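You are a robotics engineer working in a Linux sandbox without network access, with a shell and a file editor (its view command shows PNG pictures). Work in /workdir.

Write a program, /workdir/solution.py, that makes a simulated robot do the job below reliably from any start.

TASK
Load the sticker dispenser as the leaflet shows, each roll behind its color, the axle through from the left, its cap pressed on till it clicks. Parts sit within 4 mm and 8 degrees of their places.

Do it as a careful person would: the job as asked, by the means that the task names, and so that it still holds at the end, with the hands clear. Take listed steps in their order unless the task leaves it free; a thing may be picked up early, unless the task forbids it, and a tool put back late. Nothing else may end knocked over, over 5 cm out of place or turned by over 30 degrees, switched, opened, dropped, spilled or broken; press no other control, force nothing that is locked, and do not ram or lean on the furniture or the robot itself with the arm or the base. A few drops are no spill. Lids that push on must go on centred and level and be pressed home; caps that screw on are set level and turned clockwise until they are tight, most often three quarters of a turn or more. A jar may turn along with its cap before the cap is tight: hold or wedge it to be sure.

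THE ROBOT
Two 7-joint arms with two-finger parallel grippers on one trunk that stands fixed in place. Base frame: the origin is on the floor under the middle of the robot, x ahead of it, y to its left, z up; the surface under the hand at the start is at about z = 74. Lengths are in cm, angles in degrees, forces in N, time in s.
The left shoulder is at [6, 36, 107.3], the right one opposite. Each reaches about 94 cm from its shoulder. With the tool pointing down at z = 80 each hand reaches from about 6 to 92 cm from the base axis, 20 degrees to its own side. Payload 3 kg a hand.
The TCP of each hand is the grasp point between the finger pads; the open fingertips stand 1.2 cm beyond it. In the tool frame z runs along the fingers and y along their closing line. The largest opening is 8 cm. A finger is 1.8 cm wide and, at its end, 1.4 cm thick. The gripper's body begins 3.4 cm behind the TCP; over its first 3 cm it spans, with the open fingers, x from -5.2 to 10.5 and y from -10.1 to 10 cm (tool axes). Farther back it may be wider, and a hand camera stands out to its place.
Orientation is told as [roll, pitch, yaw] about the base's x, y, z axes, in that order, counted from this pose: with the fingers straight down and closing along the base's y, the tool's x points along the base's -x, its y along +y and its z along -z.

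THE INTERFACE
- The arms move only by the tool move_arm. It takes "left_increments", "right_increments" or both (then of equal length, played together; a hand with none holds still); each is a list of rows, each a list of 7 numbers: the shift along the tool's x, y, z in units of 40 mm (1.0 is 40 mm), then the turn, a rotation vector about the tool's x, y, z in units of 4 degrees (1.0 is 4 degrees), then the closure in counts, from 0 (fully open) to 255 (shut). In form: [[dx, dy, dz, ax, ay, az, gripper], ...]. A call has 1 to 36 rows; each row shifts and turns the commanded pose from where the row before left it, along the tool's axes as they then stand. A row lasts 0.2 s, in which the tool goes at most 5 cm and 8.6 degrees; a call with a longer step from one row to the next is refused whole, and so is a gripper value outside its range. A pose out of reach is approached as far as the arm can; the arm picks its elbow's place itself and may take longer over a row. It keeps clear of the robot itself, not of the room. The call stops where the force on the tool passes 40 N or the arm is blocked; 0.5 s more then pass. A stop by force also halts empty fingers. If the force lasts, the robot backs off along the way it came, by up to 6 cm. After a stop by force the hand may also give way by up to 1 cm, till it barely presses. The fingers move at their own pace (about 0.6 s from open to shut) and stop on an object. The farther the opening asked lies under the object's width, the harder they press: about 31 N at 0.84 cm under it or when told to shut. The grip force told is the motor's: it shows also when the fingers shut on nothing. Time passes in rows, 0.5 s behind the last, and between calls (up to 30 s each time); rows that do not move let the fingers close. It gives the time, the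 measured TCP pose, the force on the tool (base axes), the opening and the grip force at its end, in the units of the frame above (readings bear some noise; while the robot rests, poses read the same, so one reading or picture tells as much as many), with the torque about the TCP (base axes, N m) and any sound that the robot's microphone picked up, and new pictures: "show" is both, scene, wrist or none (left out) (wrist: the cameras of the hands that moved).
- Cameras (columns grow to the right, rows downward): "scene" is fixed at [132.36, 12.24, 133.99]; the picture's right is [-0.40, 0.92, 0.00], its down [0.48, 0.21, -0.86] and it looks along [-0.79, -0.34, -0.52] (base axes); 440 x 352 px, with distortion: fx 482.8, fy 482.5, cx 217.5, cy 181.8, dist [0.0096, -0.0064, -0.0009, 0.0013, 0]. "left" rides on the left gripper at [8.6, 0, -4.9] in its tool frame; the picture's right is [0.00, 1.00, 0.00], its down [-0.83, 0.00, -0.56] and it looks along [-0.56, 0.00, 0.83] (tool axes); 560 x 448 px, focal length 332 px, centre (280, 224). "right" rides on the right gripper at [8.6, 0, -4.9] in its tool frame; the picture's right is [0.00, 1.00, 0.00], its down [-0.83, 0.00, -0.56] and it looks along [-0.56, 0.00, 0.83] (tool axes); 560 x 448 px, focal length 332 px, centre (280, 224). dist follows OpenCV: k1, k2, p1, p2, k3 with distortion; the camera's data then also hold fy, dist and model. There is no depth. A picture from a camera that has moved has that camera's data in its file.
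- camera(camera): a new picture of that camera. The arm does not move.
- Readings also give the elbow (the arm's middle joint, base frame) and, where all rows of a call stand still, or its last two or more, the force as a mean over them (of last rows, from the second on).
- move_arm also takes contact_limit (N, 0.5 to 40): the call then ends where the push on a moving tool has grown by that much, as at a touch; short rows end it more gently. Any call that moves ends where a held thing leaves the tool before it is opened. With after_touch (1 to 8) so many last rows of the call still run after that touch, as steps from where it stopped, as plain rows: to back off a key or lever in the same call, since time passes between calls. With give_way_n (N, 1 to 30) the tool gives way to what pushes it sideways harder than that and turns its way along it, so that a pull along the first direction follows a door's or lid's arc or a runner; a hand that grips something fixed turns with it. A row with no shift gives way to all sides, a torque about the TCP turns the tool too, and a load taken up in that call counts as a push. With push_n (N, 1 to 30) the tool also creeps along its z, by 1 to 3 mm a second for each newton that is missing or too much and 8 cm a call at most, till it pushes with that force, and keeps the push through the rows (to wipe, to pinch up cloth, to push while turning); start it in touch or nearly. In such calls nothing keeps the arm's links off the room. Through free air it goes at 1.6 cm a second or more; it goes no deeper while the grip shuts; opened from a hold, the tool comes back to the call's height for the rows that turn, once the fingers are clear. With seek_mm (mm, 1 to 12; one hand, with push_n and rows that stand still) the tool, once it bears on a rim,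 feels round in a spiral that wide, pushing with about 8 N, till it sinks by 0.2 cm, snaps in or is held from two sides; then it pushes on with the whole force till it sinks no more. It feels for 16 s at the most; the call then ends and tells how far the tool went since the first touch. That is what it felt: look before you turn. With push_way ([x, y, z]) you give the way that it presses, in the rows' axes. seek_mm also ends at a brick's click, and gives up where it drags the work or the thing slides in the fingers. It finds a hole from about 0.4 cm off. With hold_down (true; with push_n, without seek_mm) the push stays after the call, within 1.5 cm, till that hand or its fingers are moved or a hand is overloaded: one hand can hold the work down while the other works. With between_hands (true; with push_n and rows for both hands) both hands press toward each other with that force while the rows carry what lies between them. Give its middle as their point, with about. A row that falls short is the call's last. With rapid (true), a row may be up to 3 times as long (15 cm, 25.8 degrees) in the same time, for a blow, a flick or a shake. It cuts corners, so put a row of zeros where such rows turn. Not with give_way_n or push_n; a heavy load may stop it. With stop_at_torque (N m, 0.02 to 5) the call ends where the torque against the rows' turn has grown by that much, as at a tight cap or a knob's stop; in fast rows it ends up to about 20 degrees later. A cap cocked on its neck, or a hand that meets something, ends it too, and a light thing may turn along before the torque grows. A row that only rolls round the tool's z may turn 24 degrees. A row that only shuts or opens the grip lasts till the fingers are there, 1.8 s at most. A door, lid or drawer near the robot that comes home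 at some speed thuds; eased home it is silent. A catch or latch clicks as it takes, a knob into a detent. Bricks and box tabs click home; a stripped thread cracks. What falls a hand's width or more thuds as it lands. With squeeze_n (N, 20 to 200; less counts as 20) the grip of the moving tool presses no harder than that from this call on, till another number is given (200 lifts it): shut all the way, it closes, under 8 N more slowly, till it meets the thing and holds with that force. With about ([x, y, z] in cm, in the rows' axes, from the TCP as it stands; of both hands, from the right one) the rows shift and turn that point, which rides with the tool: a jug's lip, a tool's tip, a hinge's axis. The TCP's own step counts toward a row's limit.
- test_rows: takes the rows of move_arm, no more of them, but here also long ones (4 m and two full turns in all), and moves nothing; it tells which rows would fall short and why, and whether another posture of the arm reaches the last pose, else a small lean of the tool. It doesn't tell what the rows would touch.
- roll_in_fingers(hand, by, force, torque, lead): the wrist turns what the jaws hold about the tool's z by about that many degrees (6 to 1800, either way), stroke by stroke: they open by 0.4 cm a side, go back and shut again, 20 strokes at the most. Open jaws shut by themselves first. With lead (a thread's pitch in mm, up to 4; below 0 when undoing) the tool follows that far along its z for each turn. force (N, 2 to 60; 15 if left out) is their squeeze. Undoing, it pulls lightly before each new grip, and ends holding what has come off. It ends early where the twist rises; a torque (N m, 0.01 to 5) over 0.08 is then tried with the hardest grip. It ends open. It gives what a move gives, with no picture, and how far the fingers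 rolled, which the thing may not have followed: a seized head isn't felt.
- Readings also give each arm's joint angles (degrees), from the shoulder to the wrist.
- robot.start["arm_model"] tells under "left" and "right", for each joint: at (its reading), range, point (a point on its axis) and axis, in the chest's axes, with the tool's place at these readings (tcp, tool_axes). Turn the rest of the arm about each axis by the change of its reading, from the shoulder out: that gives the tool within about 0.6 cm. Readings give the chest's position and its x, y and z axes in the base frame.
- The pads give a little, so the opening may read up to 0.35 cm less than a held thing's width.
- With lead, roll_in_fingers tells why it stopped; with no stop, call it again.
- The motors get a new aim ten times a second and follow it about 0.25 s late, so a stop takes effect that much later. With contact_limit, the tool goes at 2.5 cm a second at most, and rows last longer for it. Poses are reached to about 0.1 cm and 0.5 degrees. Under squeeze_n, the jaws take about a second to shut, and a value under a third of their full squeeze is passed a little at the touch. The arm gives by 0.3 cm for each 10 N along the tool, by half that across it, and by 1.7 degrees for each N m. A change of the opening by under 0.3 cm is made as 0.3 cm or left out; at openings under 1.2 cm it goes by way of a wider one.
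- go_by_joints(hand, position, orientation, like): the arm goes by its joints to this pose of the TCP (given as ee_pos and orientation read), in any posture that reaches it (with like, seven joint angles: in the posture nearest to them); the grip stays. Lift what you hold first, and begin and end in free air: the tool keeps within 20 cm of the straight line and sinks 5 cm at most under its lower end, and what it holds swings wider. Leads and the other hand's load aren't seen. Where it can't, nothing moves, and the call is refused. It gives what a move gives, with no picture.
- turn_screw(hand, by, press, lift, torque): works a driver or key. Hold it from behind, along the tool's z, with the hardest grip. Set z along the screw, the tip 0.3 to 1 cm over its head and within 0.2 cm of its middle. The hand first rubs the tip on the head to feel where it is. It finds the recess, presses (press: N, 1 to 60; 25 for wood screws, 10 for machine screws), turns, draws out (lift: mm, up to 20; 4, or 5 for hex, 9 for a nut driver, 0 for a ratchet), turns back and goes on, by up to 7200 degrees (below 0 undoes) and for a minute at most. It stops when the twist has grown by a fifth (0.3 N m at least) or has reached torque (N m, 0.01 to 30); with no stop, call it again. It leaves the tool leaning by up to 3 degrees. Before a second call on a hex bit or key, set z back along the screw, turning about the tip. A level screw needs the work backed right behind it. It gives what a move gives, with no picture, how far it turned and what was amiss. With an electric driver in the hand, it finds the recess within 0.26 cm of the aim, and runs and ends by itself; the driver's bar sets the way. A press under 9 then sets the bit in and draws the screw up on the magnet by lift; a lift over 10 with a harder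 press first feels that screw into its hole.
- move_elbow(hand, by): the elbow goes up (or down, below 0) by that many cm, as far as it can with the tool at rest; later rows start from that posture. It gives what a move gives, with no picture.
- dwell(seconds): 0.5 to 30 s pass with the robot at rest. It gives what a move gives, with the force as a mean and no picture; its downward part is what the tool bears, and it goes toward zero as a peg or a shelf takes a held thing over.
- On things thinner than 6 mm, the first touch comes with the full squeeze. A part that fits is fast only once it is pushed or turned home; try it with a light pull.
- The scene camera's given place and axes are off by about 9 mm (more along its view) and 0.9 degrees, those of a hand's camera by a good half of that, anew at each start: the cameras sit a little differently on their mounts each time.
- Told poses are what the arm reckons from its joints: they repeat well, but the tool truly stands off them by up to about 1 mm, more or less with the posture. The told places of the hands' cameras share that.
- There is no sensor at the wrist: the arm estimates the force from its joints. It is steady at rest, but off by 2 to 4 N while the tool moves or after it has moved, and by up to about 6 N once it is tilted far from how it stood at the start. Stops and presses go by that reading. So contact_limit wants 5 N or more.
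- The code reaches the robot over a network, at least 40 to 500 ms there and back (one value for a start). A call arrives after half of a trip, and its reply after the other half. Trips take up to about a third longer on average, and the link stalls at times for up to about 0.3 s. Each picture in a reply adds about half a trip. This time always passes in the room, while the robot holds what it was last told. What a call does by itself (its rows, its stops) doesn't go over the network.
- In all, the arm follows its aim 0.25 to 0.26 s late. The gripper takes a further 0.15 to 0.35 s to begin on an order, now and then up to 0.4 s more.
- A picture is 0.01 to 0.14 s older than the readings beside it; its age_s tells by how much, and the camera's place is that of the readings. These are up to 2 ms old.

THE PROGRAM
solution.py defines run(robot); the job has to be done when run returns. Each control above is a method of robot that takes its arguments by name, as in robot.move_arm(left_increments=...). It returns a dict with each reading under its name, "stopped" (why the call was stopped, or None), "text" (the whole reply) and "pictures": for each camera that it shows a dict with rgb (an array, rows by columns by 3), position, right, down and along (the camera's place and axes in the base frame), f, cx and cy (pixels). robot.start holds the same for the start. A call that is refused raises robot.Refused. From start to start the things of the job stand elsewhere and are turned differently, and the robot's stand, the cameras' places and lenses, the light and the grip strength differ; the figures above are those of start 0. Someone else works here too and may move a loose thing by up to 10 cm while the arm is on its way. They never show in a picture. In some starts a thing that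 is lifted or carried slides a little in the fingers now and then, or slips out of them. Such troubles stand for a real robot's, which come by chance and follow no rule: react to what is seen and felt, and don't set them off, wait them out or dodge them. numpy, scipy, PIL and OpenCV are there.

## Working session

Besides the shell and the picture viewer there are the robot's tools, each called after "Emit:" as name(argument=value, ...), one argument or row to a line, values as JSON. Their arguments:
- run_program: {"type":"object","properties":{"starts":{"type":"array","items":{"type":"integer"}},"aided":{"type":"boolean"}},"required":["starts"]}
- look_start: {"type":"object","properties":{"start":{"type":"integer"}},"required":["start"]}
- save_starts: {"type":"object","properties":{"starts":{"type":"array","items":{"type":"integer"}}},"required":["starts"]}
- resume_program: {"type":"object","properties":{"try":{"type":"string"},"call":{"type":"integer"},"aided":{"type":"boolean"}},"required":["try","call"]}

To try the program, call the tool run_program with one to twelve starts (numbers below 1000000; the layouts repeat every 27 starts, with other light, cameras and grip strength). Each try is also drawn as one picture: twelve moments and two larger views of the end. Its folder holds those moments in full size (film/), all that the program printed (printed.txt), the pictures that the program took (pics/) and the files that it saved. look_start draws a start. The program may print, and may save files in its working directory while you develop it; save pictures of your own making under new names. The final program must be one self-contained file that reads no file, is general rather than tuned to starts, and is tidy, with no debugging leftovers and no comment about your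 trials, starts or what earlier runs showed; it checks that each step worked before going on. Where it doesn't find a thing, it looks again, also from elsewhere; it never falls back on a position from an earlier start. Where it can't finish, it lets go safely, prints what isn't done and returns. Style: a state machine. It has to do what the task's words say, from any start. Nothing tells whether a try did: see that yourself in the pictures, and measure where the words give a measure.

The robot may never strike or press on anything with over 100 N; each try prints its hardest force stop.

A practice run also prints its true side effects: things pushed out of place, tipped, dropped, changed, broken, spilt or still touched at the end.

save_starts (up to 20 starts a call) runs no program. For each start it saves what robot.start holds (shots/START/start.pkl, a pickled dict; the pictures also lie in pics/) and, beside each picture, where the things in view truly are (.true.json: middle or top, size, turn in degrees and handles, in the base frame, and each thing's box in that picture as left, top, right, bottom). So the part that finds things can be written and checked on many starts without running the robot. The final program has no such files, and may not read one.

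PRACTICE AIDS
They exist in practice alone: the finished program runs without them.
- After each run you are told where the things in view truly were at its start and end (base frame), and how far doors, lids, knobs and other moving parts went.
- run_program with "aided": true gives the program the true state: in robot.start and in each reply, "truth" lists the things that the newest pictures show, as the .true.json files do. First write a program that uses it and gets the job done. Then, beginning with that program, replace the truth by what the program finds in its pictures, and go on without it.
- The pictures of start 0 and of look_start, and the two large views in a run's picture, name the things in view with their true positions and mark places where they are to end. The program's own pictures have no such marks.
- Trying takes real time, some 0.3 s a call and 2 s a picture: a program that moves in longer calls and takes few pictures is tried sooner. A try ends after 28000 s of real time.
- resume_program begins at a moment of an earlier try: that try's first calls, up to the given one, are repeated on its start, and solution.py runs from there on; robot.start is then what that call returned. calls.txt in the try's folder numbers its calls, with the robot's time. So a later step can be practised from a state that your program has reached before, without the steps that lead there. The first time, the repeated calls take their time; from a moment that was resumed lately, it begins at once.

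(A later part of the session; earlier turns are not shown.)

Emit:
run_program(
  starts=[416,414,417,423,424,425,426,427,428,429,430,431],
  aided=true,
)

```text
start 416: the program ran to its end; ended at 501 s after 295 calls; force stops 0; side effects: none; picture: runs/036_start416/film.png
truly, at the start (base frame, cm): dispenser frame middle [70.8, -18.8, 77.0], turned 4.0 degrees; green sticker roll middle [41.7, -13.0, 77.7], turned -34.0 degrees; yellow sticker roll middle [53.7, -12.7, 77.7], turned -34.0 degrees; red sticker roll middle [47.7, -12.9, 77.7], turned -33.0 degrees; spacer plate middle [86.7, -4.0, 78.3], turned -179.0 degrees; spacer plate middle [82.2, -4.1, 78.3], turned -179.0 degrees; dispenser axle middle [69.4, -3.8, 76.3], turned -89.0 degrees; guide bar middle [43.6, -1.7, 74.7], turned -176.0 degrees; axle cap middle [63.9, 4.9, 75.0], turned 70.0 degrees; leaflet middle [65.5, -38.8, 87.3], turned 179.0 degrees
truly, at the end (base frame, cm): dispenser frame middle [67.3, -16.1, 77.0], turned -50.0 degrees; green sticker roll middle [65.7, -12.1, 78.3], turned -140.0 degrees; yellow sticker roll middle [68.4, -15.3, 78.4], turned 40.0 degrees; red sticker roll middle [70.9, -18.3, 78.3], turned 40.0 degrees; spacer plate middle [69.6, -16.8, 78.9], turned -50.0 degrees; spacer plate middle [67.1, -13.7, 78.9], turned 130.0 degrees; dispenser axle middle [68.3, -15.1, 78.3], turned -140.0 degrees; guide bar middle [64.7, -18.4, 77.3], turned 130.0 degrees; axle cap middle [72.9, -20.7, 78.3], turned 40.0 degrees
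The dispenser is loaded.

start 414: the program ran to its end; ended at 639 s after 323 calls; force stops 0; side effects: none; picture: runs/036_start414/film.png
truly, at the start (base frame, cm): dispenser frame middle [75.2, -26.0, 77.0], turned -92.0 degrees; green sticker roll middle [33.3, -21.4, 77.7], turned -34.0 degrees; yellow sticker roll middle [45.3, -21.1, 77.7], turned -34.0 degrees; red sticker roll middle [39.3, -21.2, 77.7], turned -33.0 degrees; spacer plate middle [78.4, -12.5, 78.3], turned -179.0 degrees; spacer plate middle [73.9, -12.6, 78.3], turned -179.0 degrees; dispenser axle middle [61.1, -12.2, 76.3], turned -89.0 degrees; guide bar middle [87.1, -8.5, 74.7], turned -19.0 degrees; axle cap middle [46.4, -12.7, 75.0], turned -44.0 degrees; leaflet middle [64.8, -46.9, 87.3], turned -179.0 degrees
truly, at the end (base frame, cm): dispenser frame middle [38.0, -6.0, 77.0], turned -95.0 degrees; green sticker roll middle [39.7, -2.3, 78.4], turned -5.0 degrees; yellow sticker roll middle [39.3, -6.3, 78.4], turned -5.0 degrees; red sticker roll middle [39.0, -10.1, 78.4], turned -5.0 degrees; spacer plate middle [39.5, -4.2, 78.9], turned -95.0 degrees; spacer plate middle [39.1, -8.2, 78.9], turned -95.0 degrees; dispenser axle middle [39.4, -6.0, 78.3], turned -5.0 degrees; guide bar middle [34.6, -5.7, 77.3], turned -95.0 degrees; axle cap middle [38.7, -13.3, 78.3], turned 175.0 degrees
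Setback in VERIFY: the guide bar is not to be seen in its place
The dispenser is loaded.

start 417: the program ran to its end; ended at 543 s after 301 calls; force stops 0; side effects: none; picture: runs/036_start417/film.png
truly, at the start (base frame, cm): dispenser frame middle [78.5, -20.3, 77.0], turned -13.0 degrees; green sticker roll middle [37.6, -16.7, 77.7], turned -32.0 degrees; yellow sticker roll middle [49.6, -16.1, 77.7], turned -32.0 degrees; red sticker roll middle [43.6, -16.4, 77.7], turned -31.0 degrees; spacer plate middle [82.3, -6.4, 78.3], turned -177.0 degrees; spacer plate middle [77.9, -6.6, 78.3], turned -177.0 degrees; dispenser axle middle [65.0, -6.7, 76.3], turned -87.0 degrees; guide bar middle [56.7, 3.2, 74.7], turned 72.0 degrees; axle cap middle [58.8, -17.5, 75.0], turned -151.0 degrees; leaflet middle [64.8, -41.0, 87.3], turned -177.0 degrees
truly, at the end (base frame, cm): dispenser frame middle [45.5, -1.4, 77.0], turned -90.0 degrees; green sticker roll middle [46.9, 2.5, 78.3], turned 0.0 degrees; yellow sticker roll middle [46.9, -1.5, 78.4], turned 0.0 degrees; red sticker roll middle [46.9, -5.2, 78.4], turned 0.0 degrees; spacer plate middle [46.9, 0.5, 78.9], turned -90.0 degrees; spacer plate middle [46.9, -3.5, 78.9], turned 90.0 degrees; dispenser axle middle [46.9, -1.3, 78.3], turned 0.0 degrees; guide bar middle [42.1, -1.5, 77.3], turned 90.0 degrees; axle cap middle [47.0, -8.6, 78.3], turned -180.0 degrees
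The dispenser is loaded.

start 423: the program ran to its end; ended at 548 s after 292 calls; force stops 0; side effects: none; picture: runs/036_start423/film.png
truly, at the start (base frame, cm): dispenser frame middle [69.1, -12.5, 77.0], turned -143.0 degrees; green sticker roll middle [40.8, -10.5, 77.7], turned -30.0 degrees; yellow sticker roll middle [52.7, -9.4, 77.7], turned -30.0 degrees; red sticker roll middle [46.8, -10.0, 77.7], turned -29.0 degrees; spacer plate middle [85.1, 1.5, 78.3], turned -175.0 degrees; spacer plate middle [80.7, 1.1, 78.3], turned -175.0 degrees; dispenser axle middle [67.9, 0.6, 76.3], turned -85.0 degrees; guide bar middle [67.9, 12.2, 74.7], turned -102.0 degrees; axle cap middle [50.9, 2.4, 75.0], turned 99.0 degrees; leaflet middle [68.2, -33.6, 87.3], turned -176.0 degrees
truly, at the end (base frame, cm): dispenser frame middle [42.0, 4.5, 77.0], turned 95.0 degrees; green sticker roll middle [41.0, 0.3, 78.4], turned 5.0 degrees; yellow sticker roll middle [40.6, 4.4, 78.3], turned -175.0 degrees; red sticker roll middle [40.3, 8.3, 78.3], turned 5.0 degrees; spacer plate middle [40.5, 6.4, 78.9], turned -85.0 degrees; spacer plate middle [40.8, 2.4, 78.9], turned 95.0 degrees; dispenser axle middle [40.6, 4.2, 78.3], turned -175.0 degrees; guide bar middle [45.4, 4.7, 77.3], turned -85.0 degrees; axle cap middle [40.0, 11.5, 78.3], turned 5.0 degrees
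The dispenser is loaded.

start 424: the program ran to its end; ended at 595 s after 287 calls; force stops 0; side effects: none; picture: runs/036_start424/film.png
truly, at the start (base frame, cm): dispenser frame middle [67.0, -19.7, 77.0], turned -7.0 degrees; green sticker roll middle [27.6, -15.2, 77.7], turned -37.0 degrees; yellow sticker roll middle [39.6, -15.6, 77.7], turned -37.0 degrees; red sticker roll middle [33.6, -15.4, 77.7], turned -36.0 degrees; spacer plate middle [73.1, -8.7, 78.3], turned 178.0 degrees; spacer plate middle [68.6, -8.6, 78.3], turned 178.0 degrees; dispenser axle middle [55.9, -7.6, 76.3], turned -92.0 degrees; guide bar middle [57.2, 5.4, 74.7], turned 16.0 degrees; axle cap middle [50.6, -21.4, 75.0], turned 166.0 degrees; leaflet middle [60.1, -37.7, 87.3], turned 175.0 degrees
truly, at the end (base frame, cm): dispenser frame middle [43.0, -2.0, 77.0], turned -90.0 degrees; green sticker roll middle [44.4, 2.3, 78.4], turned 0.0 degrees; yellow sticker roll middle [44.4, -1.9, 78.3], turned 0.0 degrees; red sticker roll middle [44.4, -6.0, 78.4], turned 0.0 degrees; spacer plate middle [44.4, 0.0, 78.9], turned -90.0 degrees; spacer plate middle [44.4, -3.9, 78.9], turned 90.0 degrees; dispenser axle middle [44.4, -1.8, 78.3], turned -180.0 degrees; guide bar middle [39.6, -1.9, 77.3], turned -90.0 degrees; axle cap middle [44.4, -9.1, 78.3], turned -180.0 degrees
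The dispenser is loaded.

start 425: the program ran to its end; ended at 520 s after 291 calls; force stops 0; side effects: none; picture: runs/036_start425/film.png
truly, at the start (base frame, cm): dispenser frame middle [55.5, -28.2, 77.0], turned 31.0 degrees; green sticker roll middle [29.2, -24.0, 77.7], turned -35.0 degrees; yellow sticker roll middle [41.2, -24.1, 77.7], turned -35.0 degrees; red sticker roll middle [35.2, -24.0, 77.7], turned -34.0 degrees; spacer plate middle [74.5, -16.2, 78.3], turned 180.0 degrees; spacer plate middle [70.0, -16.2, 78.3], turned 180.0 degrees; dispenser axle middle [57.2, -15.5, 76.3], turned -90.0 degrees; guide bar middle [62.7, -4.4, 74.7], turned 37.0 degrees; axle cap middle [53.4, -8.9, 75.0], turned -57.0 degrees; leaflet middle [56.9, -50.1, 87.3], turned 177.0 degrees
truly, at the end (base frame, cm): dispenser frame middle [42.5, -9.8, 77.0], turned -90.0 degrees; green sticker roll middle [43.9, -5.8, 78.4], turned 0.0 degrees; yellow sticker roll middle [43.9, -9.8, 78.3], turned 0.0 degrees; red sticker roll middle [43.9, -13.9, 78.3], turned -180.0 degrees; spacer plate middle [43.9, -11.8, 78.9], turned 90.0 degrees; spacer plate middle [43.9, -7.8, 78.9], turned -90.0 degrees; dispenser axle middle [43.9, -9.6, 78.3], turned 0.0 degrees; guide bar middle [39.1, -9.8, 77.3], turned 90.0 degrees; axle cap middle [43.9, -16.9, 78.3], turned 0.0 degrees
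The dispenser is loaded.

start 426: the program ran to its end; ended at 513 s after 296 calls; force stops 0; side effects: none; picture: runs/036_start426/film.png
truly, at the start (base frame, cm): dispenser frame middle [58.3, -20.4, 77.0], turned 75.0 degrees; green sticker roll middle [32.9, -14.5, 77.7], turned -37.0 degrees; yellow sticker roll middle [44.8, -15.0, 77.7], turned -38.0 degrees; red sticker roll middle [38.9, -14.7, 77.7], turned -36.0 degrees; spacer plate middle [78.4, -8.5, 78.3], turned 177.0 degrees; spacer plate middle [73.9, -8.3, 78.3], turned 177.0 degrees; dispenser axle middle [61.2, -7.1, 76.3], turned -93.0 degrees; guide bar middle [41.8, 2.4, 74.7], turned 87.0 degrees; axle cap middle [49.0, -1.1, 75.0], turned 101.0 degrees; leaflet middle [62.0, -41.6, 87.3], turned 177.0 degrees
truly, at the end (base frame, cm): dispenser frame middle [56.7, -20.5, 77.0], turned -26.0 degrees; green sticker roll middle [53.7, -17.5, 78.4], turned 64.0 degrees; yellow sticker roll middle [57.3, -19.2, 78.3], turned 64.0 degrees; red sticker roll middle [61.0, -21.0, 78.3], turned -116.0 degrees; spacer plate middle [59.2, -20.1, 78.9], turned 154.0 degrees; spacer plate middle [55.5, -18.3, 78.9], turned 154.0 degrees; dispenser axle middle [57.2, -19.2, 78.3], turned 64.0 degrees; guide bar middle [55.2, -23.6, 77.3], turned -26.0 degrees; axle cap middle [63.8, -22.3, 78.3], turned -116.0 degrees
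The dispenser is loaded.

start 427: the program ran to its end; ended at 740 s after 415 calls; force stops 0; side effects: none; picture: runs/036_start427/film.png
truly, at the start (base frame, cm): dispenser frame middle [60.9, -24.8, 77.0], turned 93.0 degrees; green sticker roll middle [35.3, -22.7, 77.7], turned -30.0 degrees; yellow sticker roll middle [47.2, -21.6, 77.7], turned -30.0 degrees; red sticker roll middle [41.3, -22.2, 77.7], turned -29.0 degrees; spacer plate middle [79.6, -10.7, 78.3], turned -175.0 degrees; spacer plate middle [75.2, -11.1, 78.3], turned -175.0 degrees; dispenser axle middle [62.4, -11.6, 76.3], turned -85.0 degrees; guide bar middle [62.8, -2.3, 74.7], turned 22.0 degrees; axle cap middle [46.5, -5.6, 75.0], turned 124.0 degrees; leaflet middle [58.4, -45.4, 87.3], turned -175.0 degrees
truly, at the end (base frame, cm): dispenser frame middle [37.5, -7.5, 77.0], turned -85.0 degrees; green sticker roll middle [38.6, -3.4, 78.3], turned 5.0 degrees; yellow sticker roll middle [38.9, -7.3, 78.3], turned -175.0 degrees; red sticker roll middle [39.3, -11.4, 78.3], turned -175.0 degrees; spacer plate middle [38.8, -5.4, 78.9], turned 95.0 degrees; spacer plate middle [39.1, -9.3, 78.9], turned -85.0 degrees; dispenser axle middle [38.9, -7.2, 78.3], turned 5.0 degrees; guide bar middle [34.2, -8.1, 79.0], turned 95.0 degrees; axle cap middle [39.6, -14.4, 78.3], turned -175.0 degrees
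Setback in GRASP: stopped in row 5 (right hand): the held thing left the tool; the commanded pose is now the measured one
Setback in GRASP: stopped in row 4 (left hand): the held thing left the tool; the commanded pose is now the measured one
Setback in GRASP: stopped in row 2 (left hand): the held thing left the tool; the commanded pose is now the measured one
The dispenser is loaded.

start 428: the program ran to its end; ended at 754 s after 434 calls; force stops 0; side effects: none; picture: runs/036_start428/film.png
truly, at the start (base frame, cm): dispenser frame middle [62.9, -20.4, 77.0], turned -153.0 degrees; green sticker roll middle [33.2, -15.9, 77.7], turned -34.0 degrees; yellow sticker roll middle [45.2, -15.6, 77.7], turned -34.0 degrees; red sticker roll middle [39.2, -15.8, 77.7], turned -33.0 degrees; spacer plate middle [78.3, -7.0, 78.3], turned -179.0 degrees; spacer plate middle [73.8, -7.1, 78.3], turned -179.0 degrees; dispenser axle middle [61.0, -6.7, 76.3], turned -89.0 degrees; guide bar middle [56.6, 2.0, 74.7], turned -165.0 degrees; axle cap middle [46.1, -5.4, 75.0], turned 140.0 degrees; leaflet middle [64.1, -39.9, 87.3], turned -179.0 degrees
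truly, at the end (base frame, cm): dispenser frame middle [57.7, -19.2, 77.0], turned -25.0 degrees; green sticker roll middle [54.5, -16.1, 78.3], turned -115.0 degrees; yellow sticker roll middle [58.2, -17.9, 78.4], turned 65.0 degrees; red sticker roll middle [61.9, -19.6, 78.3], turned 65.0 degrees; spacer plate middle [56.4, -17.1, 78.9], turned 155.0 degrees; spacer plate middle [60.1, -18.7, 78.9], turned 155.0 degrees; dispenser axle middle [58.1, -17.8, 78.3], turned 65.0 degrees; guide bar middle [56.2, -22.3, 77.3], turned 155.0 degrees; axle cap middle [64.7, -20.9, 78.3], turned -115.0 degrees
Setback in GRASP: stopped in row 4 (right hand): the held thing left the tool; the commanded pose is now the measured one
Setback in GRASP: stopped in row 6 (right hand): the held thing left the tool; the commanded pose is now the measured one
Setback in GRASP: stopped in row 5 (left hand): the held thing left the tool; the commanded pose is now the measured one
Setback in VERIFY: the cap is not where it should be
The dispenser is loaded.

start 429: the program ran to its end; ended at 441 s after 288 calls; force stops 0; side effects: none; picture: runs/036_start429/film.png
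truly, at the start (base frame, cm): dispenser frame middle [56.1, -27.6, 77.0], turned 87.0 degrees; green sticker roll middle [27.7, -21.3, 77.7], turned -37.0 degrees; yellow sticker roll middle [39.7, -21.8, 77.7], turned -37.0 degrees; red sticker roll middle [33.7, -21.6, 77.7], turned -36.0 degrees; spacer plate middle [73.2, -15.2, 78.3], turned 178.0 degrees; spacer plate middle [68.7, -15.0, 78.3], turned 178.0 degrees; dispenser axle middle [56.0, -13.9, 76.3], turned -92.0 degrees; guide bar middle [54.6, -6.5, 74.7], turned -147.0 degrees; axle cap middle [36.9, -10.7, 75.0], turned -50.0 degrees; leaflet middle [47.8, -48.7, 87.3], turned -180.0 degrees; cherry lip balm middle [99.5, -2.5, 80.6], turned 178.0 degrees; cherry lip balm middle [99.3, -8.5, 80.6], turned 178.0 degrees; apricot lip balm middle [99.0, -14.5, 80.6], turned 178.0 degrees; apricot lip balm middle [98.8, -20.5, 80.6], turned 178.0 degrees
truly, at the end (base frame, cm): dispenser frame middle [51.9, -26.0, 77.0], turned -15.0 degrees; green sticker roll middle [48.2, -23.6, 78.3], turned -105.0 degrees; yellow sticker roll middle [52.2, -24.7, 78.3], turned 75.0 degrees; red sticker roll middle [56.2, -25.7, 78.4], turned 75.0 degrees; spacer plate middle [50.4, -24.2, 78.9], turned 165.0 degrees; spacer plate middle [54.2, -25.2, 78.9], turned 165.0 degrees; dispenser axle middle [52.1, -24.6, 78.3], turned 75.0 degrees; guide bar middle [51.0, -29.3, 77.3], turned 165.0 degrees; axle cap middle [59.2, -26.5, 78.3], turned 75.0 degrees
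The dispenser is loaded.

start 430: the program ran to its end; ended at 565 s after 311 calls; force stops 0; side effects: none; picture: runs/036_start430/film.png
truly, at the start (base frame, cm): dispenser frame middle [63.2, -20.6, 77.0], turned -162.0 degrees; green sticker roll middle [36.4, -15.3, 77.7], turned -38.0 degrees; yellow sticker roll middle [48.4, -15.9, 77.7], turned -38.0 degrees; red sticker roll middle [42.4, -15.6, 77.7], turned -37.0 degrees; spacer plate middle [82.0, -9.8, 78.3], turned 177.0 degrees; spacer plate middle [77.5, -9.5, 78.3], turned 177.0 degrees; dispenser axle middle [64.8, -8.2, 76.3], turned -93.0 degrees; guide bar middle [72.7, 3.8, 74.7], turned -30.0 degrees; axle cap middle [57.8, -1.9, 75.0], turned -97.0 degrees; leaflet middle [52.1, -41.4, 87.3], turned 175.0 degrees
truly, at the end (base frame, cm): dispenser frame middle [49.1, 1.0, 77.0], turned 85.0 degrees; green sticker roll middle [47.3, -2.9, 78.3], turned 175.0 degrees; yellow sticker roll middle [47.7, 1.2, 78.4], turned 175.0 degrees; red sticker roll middle [48.0, 5.0, 78.4], turned 175.0 degrees; spacer plate middle [47.9, 3.1, 78.9], turned 85.0 degrees; spacer plate middle [47.5, -0.9, 78.9], turned -95.0 degrees; dispenser axle middle [47.7, 0.9, 78.3], turned 175.0 degrees; guide bar middle [52.4, 0.6, 77.3], turned -95.0 degrees; axle cap middle [48.3, 8.2, 78.3], turned 175.0 degrees
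The dispenser is loaded.

start 431: the program ran to its end; ended at 525 s after 357 calls; force stops 0; side effects: none; picture: runs/036_start431/film.png
truly, at the start (base frame, cm): dispenser frame middle [81.8, 5.7, 77.0], turned -16.0 degrees; green sticker roll middle [77.3, -22.4, 77.7], turned 53.0 degrees; yellow sticker roll middle [77.8, -10.4, 77.7], turned 53.0 degrees; red sticker roll middle [77.5, -16.4, 77.7], turned 54.0 degrees; spacer plate middle [71.0, 23.1, 78.3], turned -92.0 degrees; spacer plate middle [70.8, 18.6, 78.3], turned -92.0 degrees; dispenser axle middle [69.8, 5.9, 76.3], turned -2.0 degrees; guide bar middle [61.2, -13.4, 74.7], turned -77.0 degrees; axle cap middle [68.5, -14.1, 75.0], turned -125.0 degrees; cherry lip balm middle [64.2, 49.2, 80.6], turned -92.0 degrees; cherry lip balm middle [58.2, 49.4, 80.6], turned -92.0 degrees; apricot lip balm middle [70.2, 48.9, 80.6], turned -92.0 degrees; apricot lip balm middle [76.2, 48.7, 80.6], turned -92.0 degrees; blueberry lip balm middle [82.2, 48.5, 80.6], turned -92.0 degrees
truly, at the end (base frame, cm): dispenser frame middle [60.6, 3.2, 77.0], turned -90.0 degrees; green sticker roll middle [62.0, 7.3, 78.3], turned 180.0 degrees; yellow sticker roll middle [62.0, 3.2, 78.4], turned 0.0 degrees; red sticker roll middle [62.0, -0.7, 78.4], turned 180.0 degrees; spacer plate middle [62.0, 1.2, 78.9], turned -90.0 degrees; spacer plate middle [61.9, 5.2, 78.9], turned -90.0 degrees; dispenser axle middle [62.0, 3.4, 78.3], turned 0.0 degrees; guide bar middle [57.1, 3.2, 77.3], turned -90.0 degrees; axle cap middle [62.0, -3.9, 78.3], turned 0.0 degrees
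Setback in GRASP: stopped in row 2 (left hand): the held thing left the tool; the commanded pose is now the measured one
Setback in CARRY: stopped (right hand): the held thing left the tool; the commanded pose is now the measured one
The dispenser is loaded.
```

```bash
cd /workdir && sed -n '/PLANNED guide bar/,$p' runs/036_start427/log.txt | cut -c1-190 | sed 's/  */ /g' | head -60;  grep "guide bar" runs/036_start414/log.txt | cut -c1-200 | sed 's/  */ /g'
```

```text
PLANNED guide bar left 0 [62.93 -2.33 75.95] -> [37.6 -7.43 73.99] -85 0s
APPROACH
 332 go r 590.6 [42.01, -28.05, 130.03] F [1.1, 1.5, 0.0] g 7.99 [12, -31, 0, 115, 0, 96, 12] 
 334 go l 594.9 [62.94, -2.33, 84.92] F [-1.2, -1.7, 0.3] g 0.0 [33, 40, 1, 94, -1, 46, 56] 
 336 mo l 597.7 [62.95, -2.3, 84.96] F [-1.2, -1.5, 0.1] g 7.99 
TRACK 43 appr guide bar 0.43 moved [ 0.22 -0.03 -0. ] [ 0. -0. 0.2] err [ 0.33 -0.11 -0. ] yaw -0.0 tilt 0.0/0 
GRASP
 338 mo l 599.1 [63.12, -2.24, 84.97] F [0.2, -0.7, -0.6] g 7.99 
 339 mo l 600.7 [63.11, -2.25, 84.96] F [0.3, -0.6, -0.7] g 3.38 
 340 mo l 605.1 [63.15, -2.27, 75.9] F [-0.9, -0.6, 1.0] g 3.38 
 341 mo l 606.4 [63.14, -2.27, 75.92] F [-0.6, -0.8, 1.0] g 1.34 
 342 mo l 608.4 [63.13, -2.22, 84.92] F [0.5, -0.5, 0.4] g 1.34 
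 343 mo l 609.5 [63.14, -2.27, 87.99] F [-2.1, 0.5, 2.8] g 0.0 row 2 (left hand): the held thing left the tool thud
## Setback in GRASP: stopped in row 2 (left hand): the held thing left the tool; the commanded pose is now the measured one
RECOVER
 344 mo l 610.5 [63.14, -2.27, 88.0] F [-2.0, 0.5, 3.0] g 0.0 
 345 mo l 611.4 [63.14, -2.27, 87.99] F [-2.1, 0.4, 2.8] g 0.0 
 346 mo l 612.6 [63.15, -2.27, 89.98] F [-1.7, 0.4, -0.8] g 0.0 
SEARCH
 347 go l 615.5 [41.99, 30.03, 129.94] F [1.1, -1.2, -0.1] g 0.0 [9, -32, 0, 116, 0, 96, 10] 
 349 go r 619.1 [56.05, -2.26, 97.12] F [2.6, 1.6, -0.3] g 7.99 [32, 19, 2, 108, 4, 60, 31] 
 352 go r 623.8 [63.11, -9.32, 97.1] F [-1.5, 2.9, 0.1] g 7.99 [25, 22, 2, 104, -8, 58, -59] 
 355 go r 628.6 [70.17, -2.29, 97.09] F [0.2, 1.2, 1.0] g 7.99 [29, 34, 0, 87, -3, 54, -150] 
 358 go r 635.0 [41.97, -27.96, 130.01] F [0.7, 1.1, 0.3] g 7.99 [11, -31, 1, 116, 0, 96, 12] 
 360 go l 638.9 [63.11, 4.7, 97.06] F [-0.1, 0.5, -0.1] g 0.0 [29, 25, 1, 98, -8, 60, -56] 
 362 mo l 641.8 [63.18, 4.78, 97.07] F [-2.2, -0.3, 1.0] g 7.97 
LOCATE 44 guide bar 4 0.56 [0.56, 0.07, 0.55, 0.13, 0.51, 0.12, 0.13, [0.72, 0.59]] err [-0.06 0. -0.01] yaw -0.2 tilt 0.0/90 [62.76 -2.17 74.7 ]
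SEARCH
PLAN
PLANNED guide bar left turn[1] 0 [67.44 -1.11 75.55] -> [ 60. -24. 74.] 150 1s
APPROACH
 364 go l 650.0 [67.41, -1.09, 84.55] F [-1.0, 0.2, 2.0] g 7.97 [29, 57, -2, 62, 15, 77, -145] 
TRACK 45 appr guide bar 0.41 moved [ 0.05 0. -0.16] [ 0. -0. 0.] err [-0.02 0. -0.18] yaw -0.2 tilt -0.0/90 
GRASP
 367 mo l 652.7 [67.33, -0.97, 84.55] F [-1.6, -0.2, 2.5] g 7.97 
 368 mo l 654.1 [67.35, -0.98, 84.58] F [-1.6, -0.2, 2.3] g 3.98 
 369 mo l 658.3 [67.33, -0.93, 76.07] F [-1.4, -1.7, 4.2] g 3.98 
 370 mo l 660.8 [67.34, -0.99, 75.52] F [-2.6, -1.9, 1.8] g 3.98 row 9 (left hand): TOUCH, as far along as the tool got 
 371 mo l 662.4 [67.33, -0.99, 75.52] F [-2.4, -1.7, 1.6] g 1.37 
 372 mo l 664.6 [67.31, -0.96, 84.45] F [0.2, -0.2, 0.0] g 1.37 
 373 mo l 665.7 [67.35, -0.96, 87.48] F [-1.7, 0.0, -0.3] g 1.37 
CARRY
 REFUSED go_by_joints it found no way there; nothing moved
 374 go l 669.4 [62.68, -13.43, 88.54] F [-1.7, 1.2, 3.4] g 1.37 [30, 58, 2, 61, 42, 77, -40] 
 376 go l 674.1 [60.41, -23.24, 92.41] F [-0.4, 2.5, 2.3] g 1.37 [35, 62, 0, 58, 75, 76, 63] 
INSERT
 378 mo l 676.4 [60.41, -23.29, 92.38] F [-0.5, 1.8, 2.8] g 1.37 
 379 mo l 679.9 [60.39, -23.26, 85.46] F [-1.6, 0.2, 2.2] g 1.37 
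RELEASE
 380 mo l 681.3 [60.4, -23.26, 85.5] F [-1.0, -0.2, 3.0] g 3.96 
 381 mo l 683.2 [60.36, -23.32, 94.46] F [-1.9, 0.8, 2.9] g 3.96 
VERIFY
 382 go l 685.3 [60.42, -23.26, 94.46] F [-1.0, 2.8, 1.6] g 3.96 [42, 55, 1, 54, 26, 67, 93] 
 384 mo l 687.9 [60.42, -23.27, 94.49] F [-1.1, 2.9, 1.8] g 7.97 
TRACK 46 veri guide bar 0.37 moved [-0. -0.09 -0.02] [ 2.1 -0. 0. ] err [-0. -0.19 0.16] yaw -9.4 tilt 90.0/90 
PLAN
PLANNED guide bar right 5 [ 61.13 -24.5 84.6 ] -> [37.6 -7.43 73.99] -85 0s
APPROACH
 386 go l 691.9 [41.98, 30.06, 130.01] F [-0.1, 1.4, 1.5] g 7.97 [9, -32, 0, 116, 0, 96, 9] 
 388 go r 697.7 [61.11, -24.53, 93.58] F [1.5, 1.7, 0.6] g 7.99 [12, 13, 0, 124, 0, 44, -140] 
PLANNED guide bar right 5 [83.44 -7.22 75.95] -> [37.98 -5.97 74. ] -95 0s
TRACK 39 appr guide bar 0.46 moved [-0.08 -0.11 -0. ] [ 0. 0. -0.2] err [ 0.04 -0.09 -0. ] yaw -0.3 tilt -0.0/0 
HELD 40 carr guide bar 0.37 err [ 0.03 0.03 -0.05] yaw -0.0 tilt -0.1/0
## SLID guide bar 0.42 1 err [-0.27 0.06 -0.34] yaw 0.1 tilt -0.9/0 PRIOR err [ 0.03 0.03 -0.05] yaw -0.0 tilt -0.1/0
HELD 42 inse guide bar 0.35 err [-0.25 0.01 -0.24] yaw 0.0 tilt 0.1/0
TRACK 44 veri guide bar 0.38 moved [ 0.63 -0.14 0.46] [-1.2 -0.1 0.3] err [ 0.24 -0. -1.25] yaw 0.1 tilt 0.1/0 
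## Setback in VERIFY: the guide bar is not to be seen in its place
LOCATE 45 guide bar 4 0.67 [0.54, 0.26, 0.24, 0.09, 0.23, 0.08, 0.67, [0.73, 0.66]] err [ 0.01 -0.02 0.02] yaw 0.1 tilt 0.1/0 [34.38 -6.11 79.02]
LOCATE 46 guide bar 4 0.66 [0.32, 0.28, 0.16, 0.11, 0.15, 0.12, 0.66, [0.75, 0.66]] err [ 0.03 -0.06 0.03] yaw -0.4 tilt 0.3/0 [34.54 -5.73 77.33]
```

```bash
cd /workdir && sed -n '/ 388 go/,$p' runs/036_start427/log.txt | cut -c1-170 | sed 's/  */ /g' | head -50; echo; sed -n '/^HELD 40/,/^TRACK 44/p' runs/036_start414/log.txt | cut -c1-150 | sed 's/  */ /g'; sed -n '/^LOCATE 45/,/^LOCATE 46/p' runs/036_start414/log.txt | grep -v " go \| mo " | cut -c1-100; python rc.py 036_427:47,48,49,50,52 036_414:40,42,44
```

```text
 388 go r 697.7 [61.11, -24.53, 93.58] F [1.5, 1.7, 0.6] g 7.99 [12, 13, 0, 124, 0, 44, -140] 
TRACK 47 appr guide bar 0.47 moved [-0. 0.2 -0.22] [-1.4 -0. 0. ] err [-0. 0.01 -0.06] yaw 41.8 tilt 90.0/90 
GRASP
 391 go r 702.2 [60.8, -24.6, 93.64] F [1.8, 0.6, 1.9] g 7.99 [-2, 50, 3, 70, 30, 120, -150] 
 393 mo r 704.8 [60.81, -24.59, 93.59] F [1.4, 0.6, 1.6] g 3.36 
 394 mo r 709.1 [60.81, -24.58, 84.62] F [0.1, 2.0, 1.9] g 3.36 
 395 mo r 710.5 [60.8, -24.58, 84.61] F [0.0, 1.8, 2.2] g 1.32 
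 396 mo r 712.4 [60.78, -24.55, 93.69] F [1.2, 0.7, 1.0] g 1.32 
 397 mo r 713.6 [60.76, -24.52, 96.68] F [1.6, 2.8, 0.0] g 1.32 
CARRY
 398 go r 718.8 [33.85, -3.68, 86.53] F [1.6, 1.5, -1.1] g 1.32 [50, 9, 3, 139, -19, 50, -26] 
HELD 48 carr guide bar 0.41 err [ 0.04 -0. 0.06] yaw -0.3 tilt -0.1/3
## SLID guide bar 0.61 3 err [-0.34 -0.02 -0.42] yaw -0.4 tilt -3.1/3 PRIOR err [ 0.04 -0. 0.06] yaw -0.3 tilt -0.1/3
TRACK 49 carr frame 0.33 moved [-0.02 -0.02 -0. ] [ 0. -0. -0.] err [-0.09 0.09 -0.01] yaw -0.2 tilt 0.0/0 
 401 mo r 721.8 [33.94, -3.98, 86.85] F [0.3, 1.9, 0.4] g 1.32 
INSERT
 402 mo r 724.9 [33.82, -4.06, 80.85] F [1.1, 1.3, 0.5] g 1.32 
 403 mo r 725.9 [33.93, -3.98, 80.86] F [0.6, 1.6, 0.8] g 1.32 
 404 mo r 726.8 [33.92, -4.03, 80.94] F [0.9, 1.4, 0.2] g 1.32 
 405 mo r 728.0 [33.88, -4.01, 80.2] F [1.1, 2.9, 3.7] g 1.32 
HELD 50 inse guide bar 0.43 err [-0.3 -0.02 -0.36] yaw -0.4 tilt 0.1/0
RELEASE
 407 mo r 730.6 [33.86, -4.03, 80.21] F [1.0, 2.5, 2.1] g 1.73 
 408 mo r 732.6 [33.94, -4.05, 89.07] F [0.4, 2.3, -1.2] g 1.73 
VERIFY
 409 mo r 733.5 [33.94, -4.05, 89.08] F [0.4, 2.2, -1.2] g 1.73 
 410 mo r 735.3 [33.94, -4.05, 89.08] F [0.4, 2.4, -1.2] g 7.99 
TRACK 51 veri frame 0.43 moved [ 0. -0.03 -0. ] [ 0. -0. 0.1] err [-0.08 0.06 -0.01] yaw -0.2 tilt 0.0/0 
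TRACK 52 veri guide bar 0.36 moved [-0.29 -0.04 0.06] [ 1. -0. -0.2] err [-0.7 -0.06 -1.64] yaw -0.4 tilt 0.0/0 
PLAN
STAND_CLEAR
 412 go r 738.7 [42.06, -27.93, 129.98] F [0.1, 1.9, 0.0] g 7.99 [12, -31, 0, 115, 0, 96, 13] 
## The dispenser is loaded.

HELD 40 carr guide bar 0.37 err [ 0.03 0.03 -0.05] yaw -0.0 tilt -0.1/0
## SLID guide bar 0.42 1 err [-0.27 0.06 -0.34] yaw 0.1 tilt -0.9/0 PRIOR err [ 0.03 0.03 -0.05] yaw -0.0 tilt -0.1/0
TRACK 41 carr frame 0.36 moved [ 0.07 -0.02 0. ] [-0. -0. 0.] err [ 0.04 -0.04 -0. ] yaw -0.2 tilt 0.0/0 
 271 mo r 525.4 [34.81, -2.04, 86.79] F [0.3, -0.1, -2.4] g 1.31 
INSERT
 272 mo r 528.6 [34.85, -2.06, 80.93] F [-1.5, -0.4, -0.4] g 1.31 
 273 mo r 529.7 [34.82, -1.95, 80.9] F [-0.7, -1.3, -1.5] g 1.31 
 274 mo r 530.8 [34.97, -2.05, 80.87] F [-0.6, 0.6, -2.0] g 1.31 
 275 mo r 531.9 [34.79, -2.02, 80.85] F [-0.8, 1.1, -0.4] g 1.31 
 276 mo r 533.4 [34.8, -2.04, 80.24] F [-0.3, 1.1, 1.1] g 1.31 row 2 (right hand): TOUCH, as far along as the tool got 
HELD 42 inse guide bar 0.35 err [-0.25 0.01 -0.24] yaw 0.0 tilt 0.1/0
RELEASE
 278 mo r 536.1 [34.78, -2.02, 80.27] F [-1.4, 1.6, 2.0] g 1.7 
 279 mo r 538.2 [34.81, -2.01, 89.23] F [-1.3, 0.5, 0.0] g 1.72 
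VERIFY
 280 mo r 539.3 [34.84, -1.98, 89.23] F [-0.5, -0.9, 0.1] g 1.72 
 281 mo r 541.2 [34.84, -1.98, 89.23] F [-0.4, -0.9, 0.1] g 8.0 
TRACK 43 veri frame 0.45 moved [-0.01 -0.01 0. ] [-0. -0. -0.] err [ 0.04 -0.05 -0. ] yaw -0.3 tilt 0.0/0 
TRACK 44 veri guide bar 0.38 moved [ 0.63 -0.14 0.46] [-1.2 -0.1 0.3] err [ 0.24 -0. -1.25] yaw 0.1 tilt 0.1/0 
LOCATE 45 guide bar 4 0.67 [0.54, 0.26, 0.24, 0.09, 0.23, 0.08, 0.67, [0.73, 0.66]] err [ 0.01 -0.02
SEARCH
PLAN
DRAG
SEARCH
LOCATE 46 guide bar 4 0.66 [0.32, 0.28, 0.16, 0.11, 0.15, 0.12, 0.66, [0.75, 0.66]] err [ 0.03 -0.06
```

View /workdir/v/a.png

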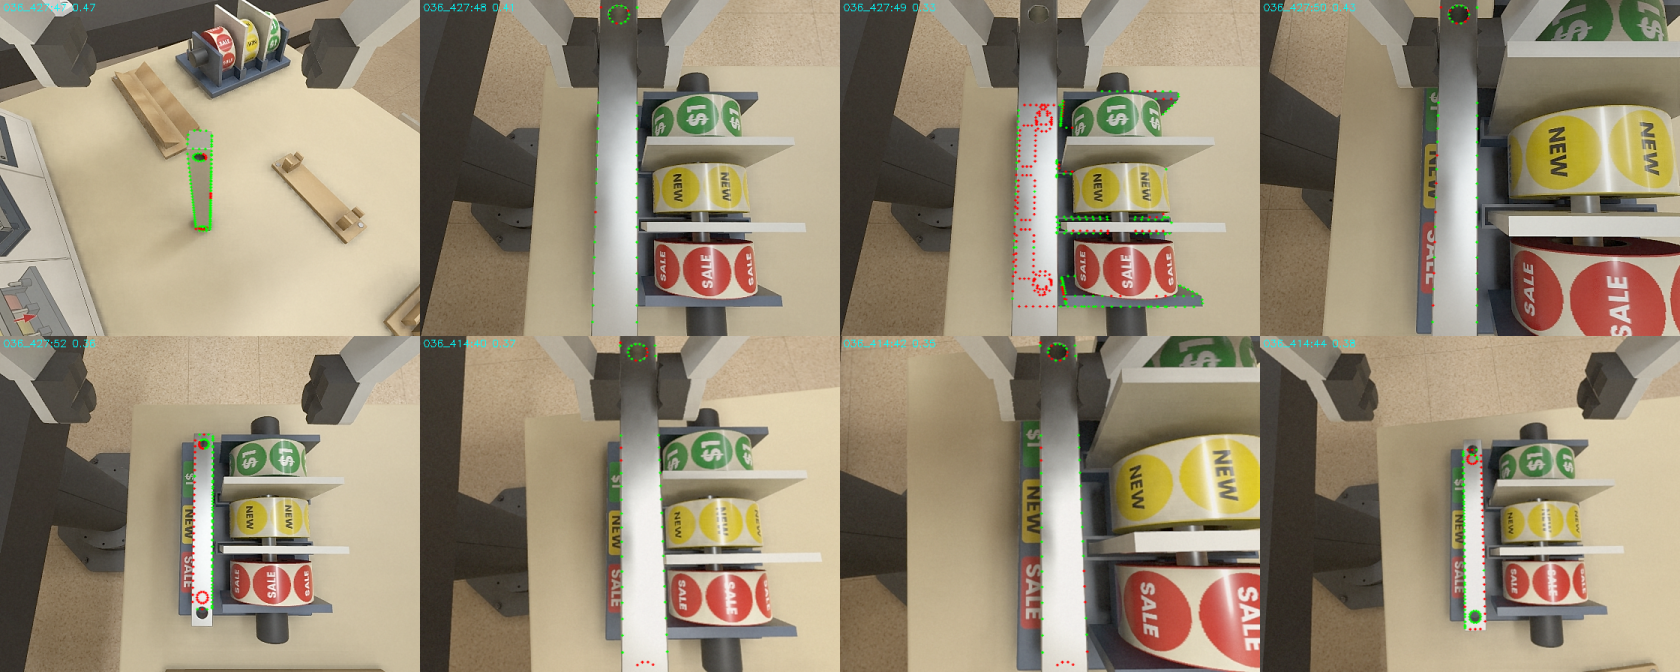

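```bash
cd /workdir && sed -n '/^class Body/,$p' src/c_vision.py | sed -n '1,30p'; sed -n '/^def fit/,/^def resting/p' src/c_vision.py; cat t36.py | head -30; cat par.sh
```

```text
class Body:
    """A pose to be fitted: on the table, or riding with a hand's tool. It strays from home by about slack."""

    def __init__(self, shape, pose, slack, hand=None):
        self.shape, self.pose, self.home, self.slack, self.hand = shape, pose, pose, slack, hand
        self.support = 0.0

    def placed(self, view, poses=None):
        poses = self.pose if poses is None else poses
        return view.tool @ poses if self.hand else poses

    def strayed(self):
        return np.r_[where(self.pose) - where(self.home), rotvec(self.pose @ inverse(self.home))]

    def slope(self, view, points, pull):
        """How the edge points move across their edges in the picture as this pose shifts and turns."""
        axes = view.tool[:3, :3] if self.hand else AXES
        return np.c_[pull @ axes, np.cross(points - where(self.placed(view)), pull) @ axes]

    def nudge(self, change):
        self.pose = twist(where(self.pose) + change[:3], change[3:]) @ attitude(self.pose)


class View:
    """A picture of a hand's camera."""

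    def __init__(self, hand, picture, gap):
        told = shift(*picture["position"])
        told[:3, :3] = Rotation.from_matrix(np.c_[picture["right"], picture["down"], picture["along"]]).as_matrix()
        self.hand, self.tool, self.gap = hand, told @ inverse(MOUNT), gap
def fit(sightings, free, reaches=(6, 4, 3, 2, 2, 1.5)):
    """Moves the free bodies till the edges of each sighting (view, body, screens) lie on those in its picture."""
    for body in free:
        body.support = 0.0
    for reach in reaches:
        slopes, offsets, weights, owners = [], [], [], []
        for view, body, screens in sightings:
            points, pixels, normals, seen = view.edges(body.shape, body.placed(view), screens)
            if seen.sum() < 4:
                continue
            points, pixels, normals = points[seen], pixels[seen], normals[seen]
            offset, weight = view.nearest_edges(pixels, normals, reach)
            pull = np.stack([((view.project(points + 1e-4 * axis) - pixels) * normals).sum(1) / 1e-4
                             for axis in AXES], 1)
            slopes.append(np.hstack([((other is body) - (other is view.hand.mount)) * other.slope(view, points, pull)
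                                     for other in free]))
            offsets.append(offset)
            weights.append(weight)
            owners += [body] * len(offset)
        if not slopes:
            return
        slope, offset, weight = map(np.concatenate, (slopes, offsets, weights))
        firmness = np.concatenate([np.r_[body.slack[:3], np.radians(body.slack[3:])] for body in free]) ** -2
        strayed = np.concatenate([body.strayed() for body in free])
        miss = offset
        for _ in range(5):
            trust = weight / (1 + (miss / (0.3 * reach)) ** 2)
            change = np.linalg.solve(slope.T * trust @ slope + np.diag(firmness),
                                     slope.T @ (trust * offset) - firmness * strayed)
            miss = offset - slope @ change
        for body, part in zip(free, change.reshape(-1, 6)):
            body.nudge(part)
    for body in set(owners):
        own = np.array([owner is body for owner in owners])
        hits = np.minimum(2 * weight, 1) * np.exp(-(1.5 * miss / reach) ** 2)
        body.support = hits[own].sum() / (own.sum() + 0.15 * len(body.shape.points))


def colour_marks(body, poses, views, screens=Solids()):
    """For each pose, how well the pictures show the body's colours where they should be."""
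    marks, back = [], inverse(poses)
    eyes = [where(back @ (view.hand.mount.pose if body.hand else view.camera)) for view in views]
    for tint, spots in body.shape.patches:
        if tint == "table" and body.hand:
            continue
        total, count, points = 0.1 * len(spots), 0.3 * len(spots), carry(poses, spots)
        for view, eye in zip(views, eyes):
            placed = carry(view.tool, points) if body.hand else points
            pixels = view.project(placed)
            shown = view.shows(pixels, body.shape) & ~screens.hide(placed, where(view.camera))
            shown &= ~body.shape.cover.hide(np.broadcast_to(spots, points.shape), eye)
            total = total + (view.read(view.tinted(tint), pixels) * shown).sum(-1)
            count = count + shown.sum(-1)
        marks.append(np.log(total / count))
    return np.exp(np.mean(marks, 0))


def edge_marks(body, poses, views, blur=0):
    """For each pose, how well the pictures show the body's edges where they should be, give or take blur pixels."""
    total, count = 0, 0
    for view in views:
        lines = cv2.GaussianBlur(view.lines, (0, 0), blur) * np.hypot(1, blur / 3) if blur else view.lines
        _, pixels, normals, seen = view.edges(body.shape, body.placed(view, poses), Solids(),
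                                              1 + len(body.shape.points) // (25 if blur else 150))
        direction = np.rint(np.arctan2(normals[..., 1], normals[..., 0]) / np.pi * DIRECTIONS).astype(int)
        marks = np.take_along_axis(view.read(lines, pixels), direction[..., None] % DIRECTIONS, -1)[..., 0]
        total, count = total + (marks * seen).sum(-1), count + seen.sum(-1)
    return total / (count + 0.15 * seen.shape[-1])


def ranked(body, poses, views, blur=0):
    """The likeliest of many poses, the best first."""
    colour = colour_marks(body, poses, views)
    likely = np.argsort(-colour)[:800]
    return poses[likely[np.argsort(-edge_marks(body, poses[likely], views, blur) - 0.5 * colour[likely])]]


def best_of(body, poses, views, screens, tries=3, reaches=(6, 4, 3, 2, 2, 1.5)):
    """Gives the body the best of the first few unlike poses, fitted to the edges. Returns a mark from 0 to 1."""
    results = []
    while len(poses) and len(results) < tries:
        body.pose = body.home = poses[0]
        fit([(view, body, screens) for view in views], [body], reaches)
        results.append((body.support * np.sqrt(colour_marks(body, body.pose, views, screens)), body.pose, body.home))
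        spots = carry(poses, np.vstack([spots for _, spots in body.shape.patches]))
        unlike = np.linalg.norm(spots[:, :, None] - spots[0], axis=-1).min(-1).max(-1)
        poses = poses[unlike > 0.3 + body.shape.radius / 8]
    mark, body.pose, body.home = max(results, key=FIRST)
    return mark


def resting_poses(shape, rest, spots, views, screens, step):
from rc import *
import collections
n=collections.Counter()
for run in ('02','03'):
  for r in recs(run):
    if r['state']=='carry' and r['name']=='frame':
        held=[i for i,t in enumerate(r['things']) if t[1]]
        if not held: continue
        pic=r['views'][0]['pic'];told=shift(*pic['position']);told[:3,:3]=np.c_[pic['right'],pic['down'],pic['along']];P=told@inverse(MOUNT)@r['things'][held[0]][0]
    if r['state']=='carry' and r['name']!='frame' and r['views'][0]['truth']:
        i=[i for i,t in enumerate(r['things']) if t[1]][0]
        pic=r['views'][0]['pic'];told=shift(*pic['position']);told[:3,:3]=np.c_[pic['right'],pic['down'],pic['along']];tool=told@inverse(MOUNT);P=tool@r['things'][i][0];Q=tool@r['result']
        T=[x for x in r['views'][0]['truth'] if WORD[r['name']] in x['name']]
        if not T: continue
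        x=min(T,key=lambda x:np.linalg.norm(x['centre']-where(P)));e=P[:3,:3].T@(where(P)-x['centre']);f=P[:3,:3].T@(where(Q)-x['centre']);n[r['name'].split()[-1]]+=1
        tilt=min(x['tilt']%90,90-x['tilt']%90)
        if (e[2]>.17 or abs(e[0])>.4 or tilt>(1.5 if 'plate' in r['name'] or 'bar' in r['name'] else 4.5)) and r['id'][:3] not in('028','031'): print(r['id'],r['name'],e,'tilt',x['tilt'],'->',f if abs(P-Q).max()>0 else '','%.1f'%np.degrees(np.arcsin(Q[2,0])))
print(n)
export OMP_NUM_THREADS=1; f=$1; shift; timeout 570 python $f 0 "$@" > /tmp/o1 2>&1 & timeout 570 python $f 1 "$@" > /tmp/o2 2>&1; wait; cat /tmp/o1 /tmp/o2 | sort -s -k1,1V
```

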